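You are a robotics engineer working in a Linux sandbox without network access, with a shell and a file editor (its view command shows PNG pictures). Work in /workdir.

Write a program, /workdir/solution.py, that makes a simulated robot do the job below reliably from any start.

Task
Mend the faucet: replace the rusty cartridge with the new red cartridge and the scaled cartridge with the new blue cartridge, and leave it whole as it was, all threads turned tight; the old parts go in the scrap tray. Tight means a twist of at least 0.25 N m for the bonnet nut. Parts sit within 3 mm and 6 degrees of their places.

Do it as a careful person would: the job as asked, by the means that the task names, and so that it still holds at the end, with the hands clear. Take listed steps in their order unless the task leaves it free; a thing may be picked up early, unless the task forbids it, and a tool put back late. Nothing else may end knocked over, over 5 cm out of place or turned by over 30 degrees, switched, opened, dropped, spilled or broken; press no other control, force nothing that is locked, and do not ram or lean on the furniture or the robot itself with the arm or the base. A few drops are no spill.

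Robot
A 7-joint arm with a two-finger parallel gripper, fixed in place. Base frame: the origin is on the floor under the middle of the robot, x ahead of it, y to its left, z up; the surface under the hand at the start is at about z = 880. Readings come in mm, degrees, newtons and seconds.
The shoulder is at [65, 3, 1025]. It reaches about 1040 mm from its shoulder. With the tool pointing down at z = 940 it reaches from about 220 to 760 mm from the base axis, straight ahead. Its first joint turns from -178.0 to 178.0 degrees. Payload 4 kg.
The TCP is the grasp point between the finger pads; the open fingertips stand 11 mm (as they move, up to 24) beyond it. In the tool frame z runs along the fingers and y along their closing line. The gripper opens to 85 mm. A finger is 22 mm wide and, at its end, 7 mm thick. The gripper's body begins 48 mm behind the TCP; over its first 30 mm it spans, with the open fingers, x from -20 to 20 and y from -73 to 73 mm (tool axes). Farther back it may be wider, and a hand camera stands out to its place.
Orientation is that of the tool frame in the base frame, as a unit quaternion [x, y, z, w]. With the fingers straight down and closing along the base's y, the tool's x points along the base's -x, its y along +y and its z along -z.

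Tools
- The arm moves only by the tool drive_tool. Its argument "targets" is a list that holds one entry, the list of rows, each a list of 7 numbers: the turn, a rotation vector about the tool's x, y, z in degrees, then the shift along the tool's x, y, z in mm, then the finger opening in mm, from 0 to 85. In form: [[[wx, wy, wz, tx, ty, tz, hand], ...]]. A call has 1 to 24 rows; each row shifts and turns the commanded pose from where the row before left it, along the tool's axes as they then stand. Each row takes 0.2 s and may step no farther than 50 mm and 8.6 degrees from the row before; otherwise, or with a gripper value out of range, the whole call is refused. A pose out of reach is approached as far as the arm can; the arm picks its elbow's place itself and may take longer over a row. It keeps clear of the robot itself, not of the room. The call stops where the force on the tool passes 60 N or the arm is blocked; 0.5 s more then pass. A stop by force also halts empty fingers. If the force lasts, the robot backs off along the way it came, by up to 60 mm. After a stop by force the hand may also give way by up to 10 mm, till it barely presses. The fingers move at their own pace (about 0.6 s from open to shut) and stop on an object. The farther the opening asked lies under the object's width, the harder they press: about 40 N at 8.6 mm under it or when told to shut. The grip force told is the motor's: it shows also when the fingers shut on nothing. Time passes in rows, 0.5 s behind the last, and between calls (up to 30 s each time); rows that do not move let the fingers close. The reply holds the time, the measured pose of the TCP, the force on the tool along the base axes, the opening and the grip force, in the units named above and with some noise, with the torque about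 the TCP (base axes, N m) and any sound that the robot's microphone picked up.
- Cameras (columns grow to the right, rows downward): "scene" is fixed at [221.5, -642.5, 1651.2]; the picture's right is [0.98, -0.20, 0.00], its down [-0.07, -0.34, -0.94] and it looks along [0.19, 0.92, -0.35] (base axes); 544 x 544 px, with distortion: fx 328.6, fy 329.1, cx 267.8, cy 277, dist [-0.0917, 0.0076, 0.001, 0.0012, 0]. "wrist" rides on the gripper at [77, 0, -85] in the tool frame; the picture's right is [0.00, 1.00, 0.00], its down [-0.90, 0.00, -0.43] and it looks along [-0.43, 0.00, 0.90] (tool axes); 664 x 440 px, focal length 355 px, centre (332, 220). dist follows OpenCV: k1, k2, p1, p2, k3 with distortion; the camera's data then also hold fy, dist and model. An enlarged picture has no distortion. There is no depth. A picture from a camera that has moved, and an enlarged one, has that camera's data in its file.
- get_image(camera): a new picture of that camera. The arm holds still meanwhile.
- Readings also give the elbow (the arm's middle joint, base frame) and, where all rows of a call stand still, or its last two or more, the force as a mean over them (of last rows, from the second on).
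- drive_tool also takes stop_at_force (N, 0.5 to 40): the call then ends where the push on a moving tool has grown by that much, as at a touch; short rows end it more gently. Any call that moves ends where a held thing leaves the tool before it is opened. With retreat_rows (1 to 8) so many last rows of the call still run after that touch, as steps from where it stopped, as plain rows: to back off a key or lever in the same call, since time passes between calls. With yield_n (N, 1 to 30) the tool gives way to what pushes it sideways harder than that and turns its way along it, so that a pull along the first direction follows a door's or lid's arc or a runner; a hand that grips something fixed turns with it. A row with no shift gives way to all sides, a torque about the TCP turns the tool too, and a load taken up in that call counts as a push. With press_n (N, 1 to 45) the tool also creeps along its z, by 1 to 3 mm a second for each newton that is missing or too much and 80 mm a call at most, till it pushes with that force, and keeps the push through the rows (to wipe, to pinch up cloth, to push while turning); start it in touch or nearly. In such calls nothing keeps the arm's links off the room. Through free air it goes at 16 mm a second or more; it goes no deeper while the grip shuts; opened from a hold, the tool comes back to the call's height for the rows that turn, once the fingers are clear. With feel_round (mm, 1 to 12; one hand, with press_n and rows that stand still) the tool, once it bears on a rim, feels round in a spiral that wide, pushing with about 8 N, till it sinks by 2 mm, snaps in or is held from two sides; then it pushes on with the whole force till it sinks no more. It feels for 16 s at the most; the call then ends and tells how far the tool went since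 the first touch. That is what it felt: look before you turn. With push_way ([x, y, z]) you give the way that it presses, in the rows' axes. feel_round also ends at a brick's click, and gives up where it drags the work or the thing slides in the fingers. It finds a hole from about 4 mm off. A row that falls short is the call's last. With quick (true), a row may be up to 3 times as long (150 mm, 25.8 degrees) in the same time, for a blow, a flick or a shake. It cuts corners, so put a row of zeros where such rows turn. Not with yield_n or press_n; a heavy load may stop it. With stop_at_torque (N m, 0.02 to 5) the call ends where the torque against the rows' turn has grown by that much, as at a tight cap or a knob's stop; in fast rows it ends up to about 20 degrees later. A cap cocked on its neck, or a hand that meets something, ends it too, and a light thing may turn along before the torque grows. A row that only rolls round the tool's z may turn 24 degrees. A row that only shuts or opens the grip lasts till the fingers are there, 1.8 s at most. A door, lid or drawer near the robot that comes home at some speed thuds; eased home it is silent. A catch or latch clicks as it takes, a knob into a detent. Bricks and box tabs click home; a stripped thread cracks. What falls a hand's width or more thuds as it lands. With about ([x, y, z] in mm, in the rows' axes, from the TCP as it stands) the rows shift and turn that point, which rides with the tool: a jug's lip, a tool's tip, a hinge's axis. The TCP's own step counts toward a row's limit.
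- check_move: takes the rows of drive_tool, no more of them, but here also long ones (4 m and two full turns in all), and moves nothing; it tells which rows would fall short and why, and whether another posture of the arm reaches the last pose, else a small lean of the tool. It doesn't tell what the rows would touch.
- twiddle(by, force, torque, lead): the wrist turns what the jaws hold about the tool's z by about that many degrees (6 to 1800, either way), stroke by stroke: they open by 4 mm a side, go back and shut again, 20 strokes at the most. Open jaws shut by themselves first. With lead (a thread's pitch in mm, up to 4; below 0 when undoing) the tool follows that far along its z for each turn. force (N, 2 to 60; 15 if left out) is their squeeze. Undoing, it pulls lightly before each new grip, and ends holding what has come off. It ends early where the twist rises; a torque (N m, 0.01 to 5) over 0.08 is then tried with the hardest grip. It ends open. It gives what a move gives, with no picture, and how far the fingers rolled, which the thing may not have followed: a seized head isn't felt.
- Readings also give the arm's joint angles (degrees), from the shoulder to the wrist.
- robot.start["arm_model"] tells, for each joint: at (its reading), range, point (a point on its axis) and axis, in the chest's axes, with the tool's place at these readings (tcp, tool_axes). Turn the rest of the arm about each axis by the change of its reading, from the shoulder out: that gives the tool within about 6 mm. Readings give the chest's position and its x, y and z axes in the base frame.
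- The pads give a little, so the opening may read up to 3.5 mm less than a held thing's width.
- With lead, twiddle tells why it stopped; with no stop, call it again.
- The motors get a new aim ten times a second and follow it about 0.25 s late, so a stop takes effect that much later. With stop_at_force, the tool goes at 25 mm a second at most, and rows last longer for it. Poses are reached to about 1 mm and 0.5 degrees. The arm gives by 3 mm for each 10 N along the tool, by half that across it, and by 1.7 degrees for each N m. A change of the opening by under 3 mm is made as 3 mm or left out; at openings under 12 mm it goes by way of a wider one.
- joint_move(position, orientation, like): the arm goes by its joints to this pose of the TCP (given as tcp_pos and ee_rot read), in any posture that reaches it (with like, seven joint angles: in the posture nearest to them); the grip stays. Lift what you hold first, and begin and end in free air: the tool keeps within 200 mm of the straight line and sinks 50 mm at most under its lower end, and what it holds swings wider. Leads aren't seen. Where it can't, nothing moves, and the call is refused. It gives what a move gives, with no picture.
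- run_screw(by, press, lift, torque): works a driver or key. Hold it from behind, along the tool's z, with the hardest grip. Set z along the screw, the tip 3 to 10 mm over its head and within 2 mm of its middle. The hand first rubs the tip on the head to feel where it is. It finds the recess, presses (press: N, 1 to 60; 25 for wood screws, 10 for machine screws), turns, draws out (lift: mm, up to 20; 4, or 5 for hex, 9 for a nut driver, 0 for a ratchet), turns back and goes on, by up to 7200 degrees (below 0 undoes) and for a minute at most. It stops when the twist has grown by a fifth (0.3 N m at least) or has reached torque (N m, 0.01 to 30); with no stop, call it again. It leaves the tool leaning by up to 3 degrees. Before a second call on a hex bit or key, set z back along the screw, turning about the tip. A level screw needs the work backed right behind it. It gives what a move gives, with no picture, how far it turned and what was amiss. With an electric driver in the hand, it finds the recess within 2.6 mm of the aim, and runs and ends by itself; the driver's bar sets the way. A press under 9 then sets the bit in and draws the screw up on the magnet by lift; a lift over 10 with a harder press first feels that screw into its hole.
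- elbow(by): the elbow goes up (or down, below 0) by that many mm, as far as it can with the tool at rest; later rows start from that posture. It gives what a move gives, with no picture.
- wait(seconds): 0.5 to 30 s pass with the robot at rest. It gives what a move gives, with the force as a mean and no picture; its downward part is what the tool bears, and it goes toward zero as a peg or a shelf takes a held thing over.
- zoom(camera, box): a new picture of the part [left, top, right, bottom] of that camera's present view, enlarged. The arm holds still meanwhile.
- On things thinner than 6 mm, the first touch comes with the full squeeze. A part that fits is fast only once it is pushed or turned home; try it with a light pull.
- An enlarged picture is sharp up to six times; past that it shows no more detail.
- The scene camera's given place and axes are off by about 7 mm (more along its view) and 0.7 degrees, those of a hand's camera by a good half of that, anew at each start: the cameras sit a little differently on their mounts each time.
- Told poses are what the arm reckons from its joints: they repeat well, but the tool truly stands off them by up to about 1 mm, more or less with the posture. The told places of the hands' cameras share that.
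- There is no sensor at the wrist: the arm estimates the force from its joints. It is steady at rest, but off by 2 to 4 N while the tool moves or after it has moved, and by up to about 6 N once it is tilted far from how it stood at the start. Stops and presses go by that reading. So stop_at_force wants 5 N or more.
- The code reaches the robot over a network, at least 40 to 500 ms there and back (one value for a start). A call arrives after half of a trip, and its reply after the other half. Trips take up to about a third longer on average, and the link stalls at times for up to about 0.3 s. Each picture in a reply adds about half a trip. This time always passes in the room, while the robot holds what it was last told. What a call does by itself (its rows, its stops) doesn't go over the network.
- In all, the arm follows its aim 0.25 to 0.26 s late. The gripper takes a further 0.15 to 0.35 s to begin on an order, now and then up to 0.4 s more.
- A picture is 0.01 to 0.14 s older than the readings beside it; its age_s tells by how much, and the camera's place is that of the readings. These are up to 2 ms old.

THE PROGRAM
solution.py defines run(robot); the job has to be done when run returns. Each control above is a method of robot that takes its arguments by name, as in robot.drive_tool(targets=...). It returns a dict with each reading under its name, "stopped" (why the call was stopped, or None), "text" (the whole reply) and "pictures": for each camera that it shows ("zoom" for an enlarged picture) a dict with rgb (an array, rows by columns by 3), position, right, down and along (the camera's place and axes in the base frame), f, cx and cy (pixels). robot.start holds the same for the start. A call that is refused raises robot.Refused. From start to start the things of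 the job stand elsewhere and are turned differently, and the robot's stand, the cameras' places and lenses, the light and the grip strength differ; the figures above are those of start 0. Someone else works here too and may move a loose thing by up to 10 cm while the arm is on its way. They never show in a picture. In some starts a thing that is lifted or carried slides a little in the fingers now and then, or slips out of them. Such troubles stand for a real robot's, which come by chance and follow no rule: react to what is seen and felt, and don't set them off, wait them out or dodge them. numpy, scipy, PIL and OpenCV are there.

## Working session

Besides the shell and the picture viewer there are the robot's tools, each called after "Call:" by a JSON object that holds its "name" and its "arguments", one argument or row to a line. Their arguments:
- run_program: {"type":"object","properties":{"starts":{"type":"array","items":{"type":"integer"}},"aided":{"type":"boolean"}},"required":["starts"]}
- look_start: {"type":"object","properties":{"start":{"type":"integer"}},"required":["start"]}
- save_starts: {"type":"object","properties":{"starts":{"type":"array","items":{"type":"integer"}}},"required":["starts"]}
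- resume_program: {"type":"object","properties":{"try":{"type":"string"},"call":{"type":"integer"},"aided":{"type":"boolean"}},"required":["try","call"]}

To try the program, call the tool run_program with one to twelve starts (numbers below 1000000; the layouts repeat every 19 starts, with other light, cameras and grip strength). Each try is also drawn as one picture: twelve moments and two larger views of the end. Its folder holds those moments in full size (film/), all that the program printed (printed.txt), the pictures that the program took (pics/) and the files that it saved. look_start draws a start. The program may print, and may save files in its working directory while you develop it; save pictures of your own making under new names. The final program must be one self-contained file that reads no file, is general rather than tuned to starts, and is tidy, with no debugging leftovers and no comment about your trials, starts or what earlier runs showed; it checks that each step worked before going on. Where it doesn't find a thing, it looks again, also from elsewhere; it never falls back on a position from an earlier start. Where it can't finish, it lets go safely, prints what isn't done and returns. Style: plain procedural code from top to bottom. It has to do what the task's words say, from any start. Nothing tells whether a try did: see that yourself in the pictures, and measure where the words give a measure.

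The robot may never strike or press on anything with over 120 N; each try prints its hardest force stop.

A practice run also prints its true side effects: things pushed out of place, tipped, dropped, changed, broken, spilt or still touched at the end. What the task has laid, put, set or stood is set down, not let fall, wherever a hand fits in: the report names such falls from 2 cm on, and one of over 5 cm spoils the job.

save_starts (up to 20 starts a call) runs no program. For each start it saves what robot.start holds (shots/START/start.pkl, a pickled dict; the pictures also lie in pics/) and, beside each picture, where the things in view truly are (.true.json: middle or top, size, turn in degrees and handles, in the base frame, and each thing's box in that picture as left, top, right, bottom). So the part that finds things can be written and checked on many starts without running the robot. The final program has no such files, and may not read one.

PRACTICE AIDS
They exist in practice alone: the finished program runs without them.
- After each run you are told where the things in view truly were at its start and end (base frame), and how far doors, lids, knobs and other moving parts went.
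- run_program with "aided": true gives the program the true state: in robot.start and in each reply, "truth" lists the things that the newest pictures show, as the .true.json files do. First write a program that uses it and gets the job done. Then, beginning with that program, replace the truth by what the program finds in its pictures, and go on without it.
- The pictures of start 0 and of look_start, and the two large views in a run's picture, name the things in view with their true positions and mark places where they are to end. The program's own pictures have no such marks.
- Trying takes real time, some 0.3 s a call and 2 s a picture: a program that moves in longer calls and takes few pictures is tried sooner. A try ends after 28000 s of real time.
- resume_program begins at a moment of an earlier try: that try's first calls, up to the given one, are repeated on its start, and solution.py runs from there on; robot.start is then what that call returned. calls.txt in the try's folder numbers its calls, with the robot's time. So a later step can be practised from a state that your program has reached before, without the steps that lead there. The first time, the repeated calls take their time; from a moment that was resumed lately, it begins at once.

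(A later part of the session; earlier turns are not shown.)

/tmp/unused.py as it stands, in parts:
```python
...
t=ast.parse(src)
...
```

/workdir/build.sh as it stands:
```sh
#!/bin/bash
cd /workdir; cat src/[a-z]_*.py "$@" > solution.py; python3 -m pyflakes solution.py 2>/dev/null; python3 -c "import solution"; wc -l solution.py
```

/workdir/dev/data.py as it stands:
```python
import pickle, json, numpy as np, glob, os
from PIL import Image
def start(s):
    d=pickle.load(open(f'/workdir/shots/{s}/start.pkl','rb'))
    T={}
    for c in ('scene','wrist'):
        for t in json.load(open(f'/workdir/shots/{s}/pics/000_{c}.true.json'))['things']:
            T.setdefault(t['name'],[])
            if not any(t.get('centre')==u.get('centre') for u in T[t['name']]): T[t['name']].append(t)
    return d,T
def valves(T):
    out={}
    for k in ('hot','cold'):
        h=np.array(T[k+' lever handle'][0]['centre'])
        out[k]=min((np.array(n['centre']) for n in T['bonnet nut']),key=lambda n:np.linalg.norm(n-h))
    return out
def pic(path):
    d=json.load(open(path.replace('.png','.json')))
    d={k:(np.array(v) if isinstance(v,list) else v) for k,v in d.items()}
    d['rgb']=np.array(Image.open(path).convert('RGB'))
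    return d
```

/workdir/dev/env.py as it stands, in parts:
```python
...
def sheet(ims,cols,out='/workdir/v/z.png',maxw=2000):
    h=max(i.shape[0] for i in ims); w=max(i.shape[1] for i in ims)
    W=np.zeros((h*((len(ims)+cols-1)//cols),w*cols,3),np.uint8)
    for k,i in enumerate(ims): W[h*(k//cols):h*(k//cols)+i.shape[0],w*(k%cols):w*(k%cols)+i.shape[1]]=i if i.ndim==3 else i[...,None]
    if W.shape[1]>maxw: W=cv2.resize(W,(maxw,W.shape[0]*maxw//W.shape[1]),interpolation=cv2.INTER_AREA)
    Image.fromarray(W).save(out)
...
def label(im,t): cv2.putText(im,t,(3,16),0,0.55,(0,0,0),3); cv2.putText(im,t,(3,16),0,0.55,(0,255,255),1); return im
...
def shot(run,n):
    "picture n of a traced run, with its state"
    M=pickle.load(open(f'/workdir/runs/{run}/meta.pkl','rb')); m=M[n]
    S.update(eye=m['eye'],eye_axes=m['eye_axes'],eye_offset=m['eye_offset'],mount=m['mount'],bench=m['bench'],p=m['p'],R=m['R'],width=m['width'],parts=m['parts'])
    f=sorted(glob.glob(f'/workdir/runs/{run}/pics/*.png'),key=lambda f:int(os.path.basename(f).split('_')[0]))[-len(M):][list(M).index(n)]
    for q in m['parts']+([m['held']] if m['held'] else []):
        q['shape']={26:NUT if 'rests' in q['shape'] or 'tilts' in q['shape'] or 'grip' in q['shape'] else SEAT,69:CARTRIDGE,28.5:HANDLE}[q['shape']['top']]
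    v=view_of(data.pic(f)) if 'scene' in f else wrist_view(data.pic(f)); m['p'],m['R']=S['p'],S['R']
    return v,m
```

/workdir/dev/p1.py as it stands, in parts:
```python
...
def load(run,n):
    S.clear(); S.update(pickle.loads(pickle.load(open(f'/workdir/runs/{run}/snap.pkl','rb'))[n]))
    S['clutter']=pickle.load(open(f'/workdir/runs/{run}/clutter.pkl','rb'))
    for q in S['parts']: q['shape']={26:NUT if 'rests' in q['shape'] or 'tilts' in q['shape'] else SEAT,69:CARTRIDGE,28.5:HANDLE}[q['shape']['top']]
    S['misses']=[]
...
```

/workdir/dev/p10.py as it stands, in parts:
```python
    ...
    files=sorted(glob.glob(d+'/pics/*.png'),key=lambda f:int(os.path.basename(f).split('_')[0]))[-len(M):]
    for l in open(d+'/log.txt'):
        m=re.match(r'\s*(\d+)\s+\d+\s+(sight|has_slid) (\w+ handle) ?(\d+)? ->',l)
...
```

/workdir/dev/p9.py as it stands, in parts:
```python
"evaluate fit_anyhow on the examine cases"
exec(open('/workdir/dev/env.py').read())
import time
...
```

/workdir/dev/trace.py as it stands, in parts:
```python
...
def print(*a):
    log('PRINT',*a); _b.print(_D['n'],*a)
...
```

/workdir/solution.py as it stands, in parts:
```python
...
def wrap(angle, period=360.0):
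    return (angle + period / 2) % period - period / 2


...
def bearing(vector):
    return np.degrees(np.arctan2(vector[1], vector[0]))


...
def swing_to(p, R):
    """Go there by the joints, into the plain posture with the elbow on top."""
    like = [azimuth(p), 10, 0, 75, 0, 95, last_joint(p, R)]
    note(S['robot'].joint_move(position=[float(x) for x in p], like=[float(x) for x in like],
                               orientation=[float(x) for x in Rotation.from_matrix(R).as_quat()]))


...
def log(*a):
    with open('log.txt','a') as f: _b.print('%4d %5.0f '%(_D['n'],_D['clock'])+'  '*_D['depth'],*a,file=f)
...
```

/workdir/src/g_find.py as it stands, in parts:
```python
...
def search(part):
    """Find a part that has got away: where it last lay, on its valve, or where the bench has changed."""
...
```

Call:
{"name": "run_program", "arguments": {
  "starts": [1500,1502,1505,1510],
  "aided": true
}}

```text
start 1500: the program ran to its end; ended at 1283 s after 804 calls; force stops 0; side effects: none; picture: runs/067_start1500/film.png
truly, at the start (base frame, mm): red cartridge middle [497.0, 446.0, 915.0], turned -26.0 degrees; blue cartridge middle [506.0, 204.0, 915.0], turned -36.0 degrees; bonnet nut middle [582.0, 325.0, 970.0], turned -180.0 degrees; hot lever handle middle [603.0, 325.0, 1009.0], turned -180.0 degrees; bonnet nut middle [378.0, 325.0, 970.0], turned -180.0 degrees; cold lever handle middle [357.0, 325.0, 1009.0], turned -180.0 degrees; faucet scrap top [733.0, 319.0, 884.0], turned 153.0 degrees; faucet stand middle [480.0, 340.0, 985.0], turned -180.0 degrees
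truly, at the end (base frame, mm): red cartridge middle [497.0, 446.0, 915.0], turned -26.0 degrees; blue cartridge middle [506.0, 204.0, 915.0], turned -36.0 degrees; bonnet nut middle [582.0, 325.0, 970.0], turned -154.0 degrees; hot lever handle middle [612.0, 205.0, 894.0], turned -180.0 degrees; bonnet nut middle [378.0, 325.0, 970.0], turned -154.0 degrees; cold lever handle middle [359.0, 211.0, 894.0], turned 165.0 degrees; rusty cartridge middle [582.0, 325.0, 979.0], turned -180.0 degrees; scaled cartridge middle [378.0, 325.0, 979.0], turned 180.0 degrees; faucet scrap top [733.0, 319.0, 884.0], turned 153.0 degrees; faucet stand middle [480.0, 340.0, 985.0], turned 180.0 degrees; copper pipe piece middle [427.0, 50.0, 887.0], turned 94.0 degrees; copper pipe piece middle [358.0, 30.0, 887.0], turned 83.0 degrees; drain drawer middle [604.0, 326.0, 761.0], slid to 0.0 (shut 0.0, open 344.0); scrap tray middle [733.0, 319.0, 895.0], turned 153.0 degrees; tool battery middle [595.0, 25.0, 910.0], turned -17.0 degrees
truly, parts that move: drain drawer slides from 0 (shut) to 344 (open) mm: 0 at the start, 0 to 0 on the way, 0 at the end; tape drawer slides from 0 (shut) to 344 (open) mm: 0 at the start, 0 to 0 on the way, 0 at the end
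149 PROBE nut -180.0 w 41.4 idle 0.08 undo -0.08 -0.13 0.01 -0.08 0.05 -0.03 0.02 0.00 0.04 -0.09 0.02 -0.23 -0.14 -0.01 -0.05 0.12
244 pull idle 0.14 grip 52 w 42.9->42.2 0.44 0.63 0.29 0.31 0.30 0.36 0.14 -0.16 -0.05 -0.13 0.23 0.51 0.45 0.79 0.39 0.78 => 0.66
278 PROBE nut 155.0 w 41.4 idle 0.12 undo 0.51 0.59 0.63 0.68 0.53 0.40 0.50 0.28 0.10 -0.12 0.03 -0.11 -0.02 0.08 0.10 -0.04
320 pull idle 0.03 grip 49 w 42.9->41.4 0.16 -0.01 0.29 0.34 0.16 -0.03 0.30 0.31 0.45 0.09 0.49 0.82 0.85 => 0.72
354 PROBE nut 159.0 w 41.4 idle 0.13 undo 0.41 0.61 0.41 0.26 0.10 0.07 0.23 0.22 -0.05 0.05 0.06 0.14 0.01 0.09 -0.14 -0.09
385 pull idle 0.07 grip 55 w 42.5->42.9 1.00 0.78 0.71 => 0.83
419 PROBE nut 158.0 w 41.4 idle 0.08 undo 0.21 0.42 0.64 0.19 -0.07 0.07 -0.02 -0.06 0.02 0.07 -0.31 -0.08 -0.10 -0.04 -0.01 0.11
489 PROBE nut -180.0 w 41.4 idle 0.09 undo -0.09 0.05 -0.15 -0.10 -0.02 -0.09 -0.03 0.00 -0.01 0.02 0.01 -0.06 -0.05 0.06 0.11 -0.02
617 pull idle 0.07 grip 49 w 42.9->41.4 0.53 0.49 0.33 0.38 0.34 0.22 0.03 -0.03 0.26 0.56 0.77 0.45 0.77 => 0.66
650 PROBE nut 158.0 w 41.4 idle 0.10 undo 0.47 0.30 0.40 0.24 0.04 -0.01 -0.01 0.15 0.06 0.02 -0.14 -0.04 0.01 0.02 0.07 -0.07
690 pull idle -0.03 grip 48 w 42.9->41.4 0.80 0.51 0.52 0.51 0.39 0.48 0.41 0.24 -0.06 0.54 0.72 0.97 => 0.74
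724 PROBE nut 159.0 w 41.4 idle 0.07 undo 0.54 0.32 0.01 0.47 0.37 -0.12 -0.09 0.05 0.10 -0.05 -0.04 0.18 -0.02 0.08 -0.00 -0.06
765 pull idle 0.14 grip 50 w 42.9->42.2 0.10 0.21 0.21 0.14 -0.03 -0.05 0.36 0.43 0.40 0.45 0.52 0.73 0.70 => 0.65
800 PROBE nut 158.0 w 41.4 idle 0.09 undo 0.90 0.40 0.43 0.49 0.29 0.36 -0.07 -0.03 0.00 0.13 -0.08 0.03 -0.02 -0.01 0.02 0.01
803 Not finished: probe done.
803 The rusty cartridge is not in its place.
803 The red cartridge is not in its place.
803 The hot handle is not in its place.
803 The scaled cartridge is not in its place.
803 The blue cartridge is not in its place.
803 The cold handle is not in its place.

start 1502: the program ran to its end; ended at 1239 s after 840 calls; force stops 0; side effects: none; picture: runs/067_start1502/film.png
truly, at the start (base frame, mm): red cartridge middle [114.0, -248.0, 915.0], turned 133.0 degrees; blue cartridge middle [177.0, -234.0, 915.0], turned -42.0 degrees; bonnet nut middle [175.0, -532.0, 970.0], turned 90.0 degrees; hot lever handle middle [175.0, -553.0, 1009.0], turned 90.0 degrees; bonnet nut middle [175.0, -328.0, 970.0], turned 90.0 degrees; cold lever handle middle [175.0, -307.0, 1009.0], turned 90.0 degrees; faucet scrap top [101.0, -642.0, 884.0], turned 89.0 degrees; faucet stand middle [190.0, -430.0, 985.0], turned 90.0 degrees
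truly, at the end (base frame, mm): red cartridge middle [114.0, -248.0, 915.0], turned 133.0 degrees; blue cartridge middle [177.0, -234.0, 915.0], turned -42.0 degrees; bonnet nut middle [175.0, -532.0, 970.0], turned 114.0 degrees; hot lever handle middle [55.0, -360.0, 894.0], turned 90.0 degrees; bonnet nut middle [175.0, -328.0, 970.0], turned 113.0 degrees; cold lever handle middle [46.0, -241.0, 894.0], turned 60.0 degrees; rusty cartridge middle [175.0, -532.0, 979.0], turned 90.0 degrees; scaled cartridge middle [175.0, -328.0, 979.0], turned 90.0 degrees; faucet scrap top [101.0, -642.0, 884.0], turned 89.0 degrees; faucet stand middle [190.0, -430.0, 985.0], turned 90.0 degrees; copper pipe piece middle [-100.0, -377.0, 887.0], turned 4.0 degrees; copper pipe piece middle [-120.0, -308.0, 887.0], turned -7.0 degrees; scrap tray middle [101.0, -642.0, 895.0], turned 89.0 degrees; drain drawer middle [176.0, -554.0, 761.0], slid to 0.0 (shut 0.0, open 344.0); tool battery middle [-125.0, -545.0, 910.0], turned -107.0 degrees
truly, parts that move: drain drawer slides from 0 (shut) to 344 (open) mm: 0 at the start, 0 to 0 on the way, 0 at the end; tape drawer slides from 0 (shut) to 344 (open) mm: 0 at the start, 0 to 0 on the way, 0 at the end
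173 PROBE nut 90.0 w 41.5 idle -0.00 undo -0.03 0.06 -0.06 -0.07 0.15 -0.09 -0.02 -0.02 -0.02 0.04 0.02 0.09 0.04 -0.00 -0.05 -0.00
252 pull idle 0.04 grip 38 w 42.9->42.0 0.43 0.44 0.46 0.38 0.43 0.26 0.31 0.20 -0.07 0.15 0.44 0.61 0.52 0.89 => 0.67
288 PROBE nut 68.0 w 41.5 idle -0.03 undo 0.33 0.28 0.42 0.17 0.45 0.27 0.22 0.25 0.07 0.15 0.01 -0.06 -0.02 -0.07 0.02 0.03
331 pull idle 0.04 grip 43 w 41.5->42.0 0.78 0.87 0.63 0.56 0.63 0.44 0.39 0.29 0.35 0.32 0.12 0.16 0.05 -0.11 0.24 0.60 0.85 => 0.56
367 PROBE nut 62.0 w 41.5 idle -0.34 undo 0.33 0.56 0.61 0.39 0.38 0.22 0.29 0.33 0.06 0.18 0.21 -0.11 -0.04 -0.27 -0.17 -0.51
410 pull idle 0.06 grip 40 w 42.9->42.0 0.48 0.47 0.36 0.29 0.21 0.22 0.48 -0.03 0.09 0.05 0.63 0.48 0.69 0.40 0.86 => 0.65
444 PROBE nut 67.0 w 41.5 idle 0.02 undo 0.48 0.68 0.49 0.39 0.25 0.37 0.10 0.27 0.18 0.10 0.01 -0.13 0.01 -0.07 -0.03 0.04
513 PROBE nut 90.0 w 41.5 idle 0.07 undo -0.08 -0.06 0.03 0.09 -0.05 0.03 0.08 0.15 0.11 0.06 0.04 -0.02 0.05 0.01 0.14 0.10
646 pull idle 0.00 grip 38 w 42.9->41.5 0.28 0.33 0.50 0.53 0.37 0.10 -0.01 0.18 0.03 0.09 0.43 0.52 0.65 0.88 => 0.68
678 PROBE nut 69.0 w 41.5 idle -0.04 undo 0.66 0.61 0.01 0.34 0.30 0.24 -0.04 0.14 0.14 0.09 -0.02 0.14 0.03 -0.09 0.12 -0.01
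719 pull idle -0.01 grip 40 w 42.3->41.5 0.75 0.40 0.57 0.55 0.64 0.41 0.45 0.37 0.41 0.24 0.07 0.11 0.45 0.79 0.93 => 0.72
754 PROBE nut 67.0 w 41.5 idle 0.02 undo 0.56 0.77 0.59 0.17 0.45 0.42 0.32 0.18 0.12 0.09 0.27 0.07 0.01 0.01 -0.12 0.01
801 pull idle 0.01 grip 40 w 42.3->42.0 0.71 0.80 0.57 0.40 0.22 0.54 0.28 0.19 0.09 0.20 -0.02 -0.26 0.19 0.63 0.61 0.91 => 0.72
836 PROBE nut 66.0 w 41.5 idle 0.01 undo 0.56 0.78 0.79 0.69 0.56 0.30 0.31 0.27 0.20 0.04 0.05 0.13 0.13 -0.06 -0.10 -0.11
839 Not finished: probe done.
839 The rusty cartridge is not in its place.
839 The red cartridge is not in its place.
839 The hot handle is not in its place.
839 The scaled cartridge is not in its place.
839 The blue cartridge is not in its place.
839 The cold handle is not in its place.

start 1505: the program ran to its end; ended at 1280 s after 826 calls; force stops 0; side effects: none; picture: runs/067_start1505/film.png
truly, at the start (base frame, mm): red cartridge middle [334.0, -57.0, 915.0], turned -166.0 degrees; blue cartridge middle [256.0, -167.0, 915.0], turned -114.0 degrees; bonnet nut middle [535.0, -287.0, 970.0], turned 135.0 degrees; hot lever handle middle [550.0, -303.0, 1009.0], turned 135.0 degrees; bonnet nut middle [391.0, -144.0, 970.0], turned 135.0 degrees; cold lever handle middle [376.0, -128.0, 1009.0], turned 135.0 degrees; faucet scrap top [662.0, -354.0, 884.0], turned 117.0 degrees; copper pipe piece middle [168.0, -338.0, 887.0], turned 38.0 degrees; copper pipe piece middle [231.0, -373.0, 887.0], turned 49.0 degrees; tool battery middle [333.0, -509.0, 910.0], turned -62.0 degrees; faucet stand middle [474.0, -205.0, 985.0], turned 135.0 degrees; tool battery middle [403.0, -615.0, 910.0], turned -36.0 degrees
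truly, at the end (base frame, mm): red cartridge middle [334.0, -57.0, 915.0], turned -166.0 degrees; blue cartridge middle [256.0, -167.0, 915.0], turned -114.0 degrees; bonnet nut middle [535.0, -288.0, 970.0], turned 163.0 degrees; hot lever handle middle [460.0, -390.0, 894.0], turned 120.0 degrees; bonnet nut middle [391.0, -144.0, 970.0], turned 161.0 degrees; cold lever handle middle [304.0, -218.0, 894.0], turned 119.0 degrees; rusty cartridge middle [535.0, -288.0, 979.0], turned 135.0 degrees; scaled cartridge middle [391.0, -144.0, 979.0], turned 135.0 degrees; faucet scrap top [662.0, -354.0, 884.0], turned 117.0 degrees; faucet stand middle [474.0, -205.0, 985.0], turned 135.0 degrees; copper pipe piece middle [231.0, -373.0, 887.0], turned 49.0 degrees; copper pipe piece middle [168.0, -338.0, 887.0], turned 38.0 degrees; scrap tray middle [662.0, -354.0, 895.0], turned 117.0 degrees; drain drawer middle [552.0, -303.0, 761.0], slid to 0.0 (shut 0.0, open 344.0); tool battery middle [333.0, -509.0, 910.0], turned -62.0 degrees
truly, parts that move: drain drawer slides from 0 (shut) to 344 (open) mm: 0 at the start, 0 to 0 on the way, 0 at the end; tape drawer slides from 0 (shut) to 344 (open) mm: 0 at the start, 0 to 0 on the way, 0 at the end
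168 PROBE nut 135.0 w 41.6 idle -0.18 undo 0.11 0.22 0.07 0.15 0.01 -0.00 0.07 -0.11 0.22 -0.05 0.07 0.07 -0.01 -0.06 -0.03 0.04
242 pull idle -0.25 grip 40 w 42.8->41.6 0.42 0.12 0.36 0.18 0.31 0.54 0.29 0.16 0.50 0.72 0.80 => 0.67
278 PROBE nut 114.0 w 41.6 idle -0.25 undo 0.38 0.58 0.44 0.47 0.04 0.25 0.01 0.05 0.08 0.06 -0.19 0.03 0.02 0.14 -0.03 -0.06
321 pull idle -0.17 grip 40 w 42.8->42.0 0.38 0.11 0.21 0.01 0.38 0.29 0.18 0.09 0.56 0.18 0.93 0.61 0.45 0.90 => 0.65
356 PROBE nut 111.0 w 41.6 idle -0.19 undo 0.79 0.66 0.49 0.49 0.19 0.24 0.46 -0.07 0.25 -0.07 0.07 0.04 -0.05 0.00 -0.05 -0.07
394 pull idle -0.33 grip 39 w 42.8->41.6 0.54 0.26 0.33 0.29 0.00 0.07 0.01 0.70 0.68 0.74 => 0.71
430 PROBE nut 115.0 w 41.6 idle -0.21 undo 0.13 0.18 0.09 0.29 -0.03 0.14 0.05 0.14 0.17 0.08 -0.06 -0.19 0.01 0.15 -0.02 0.04
502 PROBE nut 135.0 w 41.6 idle -0.19 undo 0.34 0.23 0.04 0.17 0.05 0.01 0.06 0.19 0.13 -0.01 0.03 -0.08 0.04 0.14 -0.01 -0.12
643 pull idle -0.22 grip 40 w 42.4->41.6 0.29 0.54 0.55 0.73 0.53 0.61 0.46 0.31 0.40 0.56 0.28 0.18 0.12 0.76 0.75 => 0.54
675 PROBE nut 113.0 w 41.6 idle -0.21 undo 0.63 0.23 0.57 0.31 -0.04 0.28 0.23 0.03 0.04 -0.09 0.19 0.11 -0.06 0.03 0.02 -0.08
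718 pull idle -0.27 grip 40 w 42.8->41.6 0.16 0.41 0.42 0.55 0.73 0.55 0.41 0.49 0.47 0.42 0.11 0.01 0.18 0.53 0.73 0.84 => 0.70
753 PROBE nut 112.0 w 41.6 idle -0.15 undo 0.85 0.31 0.40 0.46 0.21 0.47 0.18 0.09 0.21 0.17 0.03 -0.11 0.08 -0.09 0.06 -0.09
787 pull idle -0.29 grip 44 w 42.4->42.8 0.64 0.62 0.76 0.65 0.66 => 0.69
822 PROBE nut 114.0 w 41.6 idle -0.27 undo 0.46 0.55 0.03 0.44 0.21 0.13 0.13 -0.05 0.02 0.10 0.09 0.05 0.02 -0.09 -0.04 0.06
825 Not finished: probe done.
825 The rusty cartridge is not in its place.
825 The red cartridge is not in its place.
825 The hot handle is not in its place.
825 The scaled cartridge is not in its place.
825 The blue cartridge is not in its place.
825 The cold handle is not in its place.

start 1510: the program ran to its end; ended at 1191 s after 828 calls; force stops 0; side effects: none; picture: runs/067_start1510/film.png
truly, at the start (base frame, mm): red cartridge middle [400.0, -252.0, 915.0], turned -135.0 degrees; blue cartridge middle [242.0, -482.0, 915.0], turned 17.0 degrees; bonnet nut middle [375.0, -532.0, 970.0], turned 90.0 degrees; hot lever handle middle [375.0, -553.0, 1009.0], turned 90.0 degrees; bonnet nut middle [375.0, -328.0, 970.0], turned 90.0 degrees; cold lever handle middle [375.0, -307.0, 1009.0], turned 90.0 degrees; scaled cartridge middle [375.0, -328.0, 979.0], turned 90.0 degrees; faucet scrap top [342.0, -663.0, 884.0], turned 95.0 degrees; copper pipe piece middle [100.0, -377.0, 887.0], turned 4.0 degrees; copper pipe piece middle [80.0, -308.0, 887.0], turned -7.0 degrees; tool battery middle [75.0, -545.0, 910.0], turned -107.0 degrees; faucet stand middle [390.0, -430.0, 985.0], turned 90.0 degrees; tool battery middle [50.0, -670.0, 910.0], turned -81.0 degrees
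truly, at the end (base frame, mm): red cartridge middle [400.0, -252.0, 915.0], turned -135.0 degrees; blue cartridge middle [242.0, -482.0, 915.0], turned 17.0 degrees; bonnet nut middle [374.0, -532.0, 970.0], turned 111.0 degrees; hot lever handle middle [220.0, -581.0, 894.0], turned 75.0 degrees; bonnet nut middle [375.0, -328.0, 970.0], turned 117.0 degrees; cold lever handle middle [261.0, -309.0, 894.0], turned 75.0 degrees; rusty cartridge middle [374.0, -532.0, 979.0], turned 90.0 degrees; scaled cartridge middle [375.0, -328.0, 979.0], turned 89.0 degrees; faucet scrap top [342.0, -663.0, 884.0], turned 95.0 degrees; faucet stand middle [390.0, -430.0, 985.0], turned 90.0 degrees; copper pipe piece middle [100.0, -377.0, 887.0], turned 4.0 degrees; copper pipe piece middle [80.0, -308.0, 887.0], turned -7.0 degrees; scrap tray middle [342.0, -663.0, 895.0], turned 95.0 degrees; drain drawer middle [376.0, -554.0, 761.0], slid to 0.0 (shut 0.0, open 344.0); tool battery middle [75.0, -545.0, 910.0], turned -107.0 degrees
truly, parts that move: drain drawer slides from 0 (shut) to 344 (open) mm: 0 at the start, 0 to 0 on the way, 0 at the end
169 PROBE nut 90.0 w 41.7 idle -0.03 undo -0.12 -0.03 -0.08 -0.01 0.02 0.11 -0.05 -0.02 -0.01 -0.00 -0.04 -0.01 -0.10 0.04 0.09 -0.05
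261 pull idle -0.08 grip 51 w 42.8->42.3 0.56 0.48 0.44 0.37 0.39 0.21 0.08 0.04 0.05 0.13 0.37 0.88 0.60 0.43 0.68 0.63 => 0.58
297 PROBE nut 64.0 w 41.7 idle -0.13 undo 0.43 0.76 0.41 0.47 0.42 0.39 0.23 0.09 0.14 0.19 -0.10 -0.11 -0.19 0.20 0.01 0.07
338 pull idle -0.01 grip 48 w 42.8->42.0 0.48 0.45 0.32 0.04 0.38 0.16 0.14 -0.04 -0.18 0.51 0.39 0.65 0.92 0.65 => 0.73
372 PROBE nut 66.0 w 41.7 idle -0.08 undo 0.66 0.46 0.58 0.54 0.53 0.28 0.23 0.14 0.14 -0.16 0.00 -0.18 0.05 0.04 -0.06 -0.15
410 pull idle -0.10 grip 51 w 42.3->42.0 0.60 0.44 0.66 0.18 0.26 0.21 0.30 0.18 -0.08 -0.24 0.10 0.72 0.60 0.44 0.51 0.93 => 0.63
446 PROBE nut 64.0 w 41.7 idle -0.09 undo 0.52 0.84 0.36 0.14 0.55 0.26 0.11 0.05 -0.06 -0.27 -0.29 -0.01 -0.14 0.06 -0.03 0.12
522 PROBE nut 90.0 w 41.7 idle -0.05 undo -0.07 0.12 -0.10 -0.00 -0.03 0.11 0.03 -0.09 -0.18 -0.09 -0.00 -0.15 0.07 -0.11 -0.03 -0.15
647 pull idle -0.04 grip 51 w 42.8->42.3 0.56 0.43 0.36 0.32 0.26 0.24 -0.19 0.22 0.65 0.53 0.56 0.49 0.50 0.72 0.55 0.76 => 0.67
681 PROBE nut 66.0 w 41.7 idle -0.11 undo 0.68 0.39 0.26 0.43 0.45 0.27 0.21 0.22 0.12 -0.09 0.05 0.02 0.07 0.03 -0.05 0.06
724 pull idle -0.19 grip 47 w 42.8->41.7 0.34 0.40 0.49 0.29 0.24 0.03 0.65 0.52 0.43 0.56 0.72 0.75 => 0.68
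757 PROBE nut 68.0 w 41.7 idle -0.05 undo 0.52 0.29 0.05 -0.05 0.35 0.33 0.04 -0.10 -0.03 -0.15 0.02 0.20 0.05 0.07 0.07 0.04
792 pull idle -0.10 grip 50 w 42.3->41.7 0.21 0.01 -0.05 0.33 0.21 0.51 0.61 0.24 0.78 0.78 0.64 => 0.73
824 PROBE nut 69.0 w 41.7 idle -0.02 undo 0.47 0.42 0.42 0.25 0.30 -0.05 0.20 0.20 0.20 0.05 -0.17 0.08 0.07 0.06 -0.01 0.00
827 Not finished: probe done.
827 The rusty cartridge is not in its place.
827 The red cartridge is not in its place.
827 The hot handle is not in its place.
827 The scaled cartridge is not in its place.
827 The blue cartridge is not in its place.
827 The cold handle is not in its place.
```

```bash
cd /workdir; python3 - <<'EOF'
import glob,re,numpy as np
pts=[];ends=[];rows=[]
for f in sorted(glob.glob('runs/067_*/printed.txt')):
    y0=None;n=0
    for l in open(f):
        m=re.search(r'PROBE nut (\S+) w \S+ idle (\S+) undo (.*)',l)
        if not m: continue
        y=float(m[1]); v=np.array(m[3].split(),float)
        if n%4==0: y0=y
        n+=1; past=(y0-y+180)%360-180
        if n%4!=1: ends.append(past); rows.append((past,v[:4].mean()))
        for k,x in enumerate(v): pts.append((past-2*(k+1)+2.5*max(x,0),x,past))
pts=np.array(pts)
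for a in range(-12,28,3):
    s=pts[(pts[:,0]>=a)&(pts[:,0]<a+3)]
    if len(s): print(a+1.5,len(s),'%.2f +- %.2f'%(s[:,1].mean(),s[:,1].std()/len(s)**.5))
print(sorted(ends)); print(' '.join('%d:%.2f'%r for r in sorted(rows)))
EOF
```

```text
-10.5 30 0.00 +- 0.01
-7.5 38 0.00 +- 0.01
-4.5 53 -0.01 +- 0.01
-1.5 42 0.02 +- 0.02
1.5 38 -0.00 +- 0.02
4.5 34 0.04 +- 0.02
7.5 38 0.09 +- 0.02
10.5 31 0.19 +- 0.03
13.5 37 0.27 +- 0.02
16.5 29 0.39 +- 0.03
19.5 38 0.45 +- 0.03
22.5 18 0.63 +- 0.03
25.5 6 0.53 +- 0.06
[20.0, 21.0, 21.0, 21.0, 21.0, 21.0, 21.0, 22.0, 22.0, 22.0, 22.0, 22.0, 22.0, 23.0, 23.0, 23.0, 24.0, 24.0, 24.0, 24.0, 25.0, 26.0, 26.0, 28.0]
20:0.17 21:0.34 21:0.37 21:0.39 21:0.41 21:0.42 21:0.47 22:0.20 22:0.30 22:0.35 22:0.36 22:0.43 22:0.55 23:0.51 23:0.51 23:0.52 24:0.44 24:0.56 24:0.61 24:0.70 25:0.60 26:0.46 26:0.52 28:0.47
```

```bash
cd /workdir; ./build.sh; python3 /tmp/unused.py; awk 'length>125' solution.py; cp solution.py old/solution_final_068.py; cp -r src old/src_068; cat > /tmp/q5.py <<'EOF'
exec(open('/workdir/dev/env.py').read())
import re
ims=[]
for d in sorted(glob.glob('/workdir/runs/057*')+glob.glob('/workdir/runs/060*')):
    if not os.path.exists(d+'/meta.pkl'): continue
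    M=pickle.load(open(d+'/meta.pkl','rb')); keys=list(M)
    files=sorted(glob.glob(d+'/pics/*.png'),key=lambda f:int(os.path.basename(f).split('_')[0]))[-len(M):]
    for l in open(d+'/log.txt'):
        m=re.match(r'\s*(\d+)\s+\d+\s+find_ports (red cartridge).*yaw(\S+) ',l)
        if not m or int(m[1]) not in M: continue
        i=keys.index(int(m[1]))
        for j in (i-1,i):
            p=data.pic(files[j]); T=[t for t in M[keys[j]]['truth'] or [] if t['name']==m[2]]
            if not T or p['f']<900: continue
            a=(bearing(np.array(p['position'])-T[0]['centre'])-T[0]['yaw'])%360
            ims.append((a,label(cv2.resize(np.ascontiguousarray(p['rgb'][:,132:532]),(300,330)),'%.0f'%a)))
ims.sort(key=by_first); print([int(a) for a,_ in ims])
pick=[min(ims,key=lambda e:abs(wrap(e[0]-w)))[1] for w in range(0,360,30)]
sheet(pick,6)
EOF
python3 /tmp/q5.py
```

```text
1961 solution.py
unused ['run']
dups []
[2, 5, 16, 41, 46, 48, 51, 58, 58, 66, 66, 71, 72, 87, 89, 91, 92, 110, 113, 130, 136, 138, 148, 149, 156, 156, 160, 161, 161, 163, 171, 180, 200, 201, 202, 204, 250, 261, 275, 286, 290, 293, 322, 355]
```

View /workdir/v/z.png

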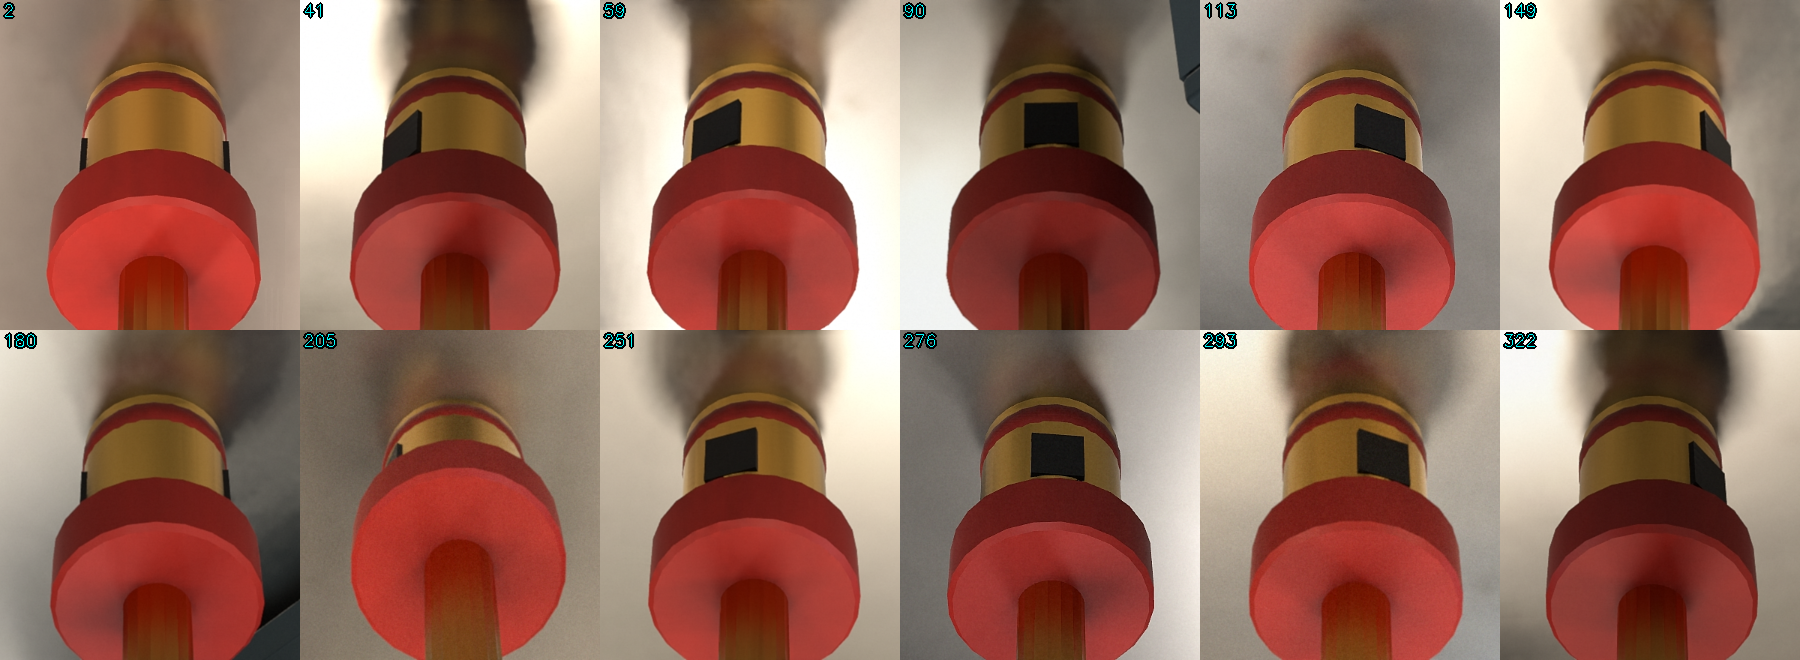

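```bash
cd /workdir && cmp solution.py old/solution_final_068.py && echo same && wc -l solution.py && ls && grep -n "truth\|open(\|pickle" solution.py | head
```

```text
same
1961 solution.py
build.sh
dev
old
pics
runs
shots
solution.py
src
start0
v
```

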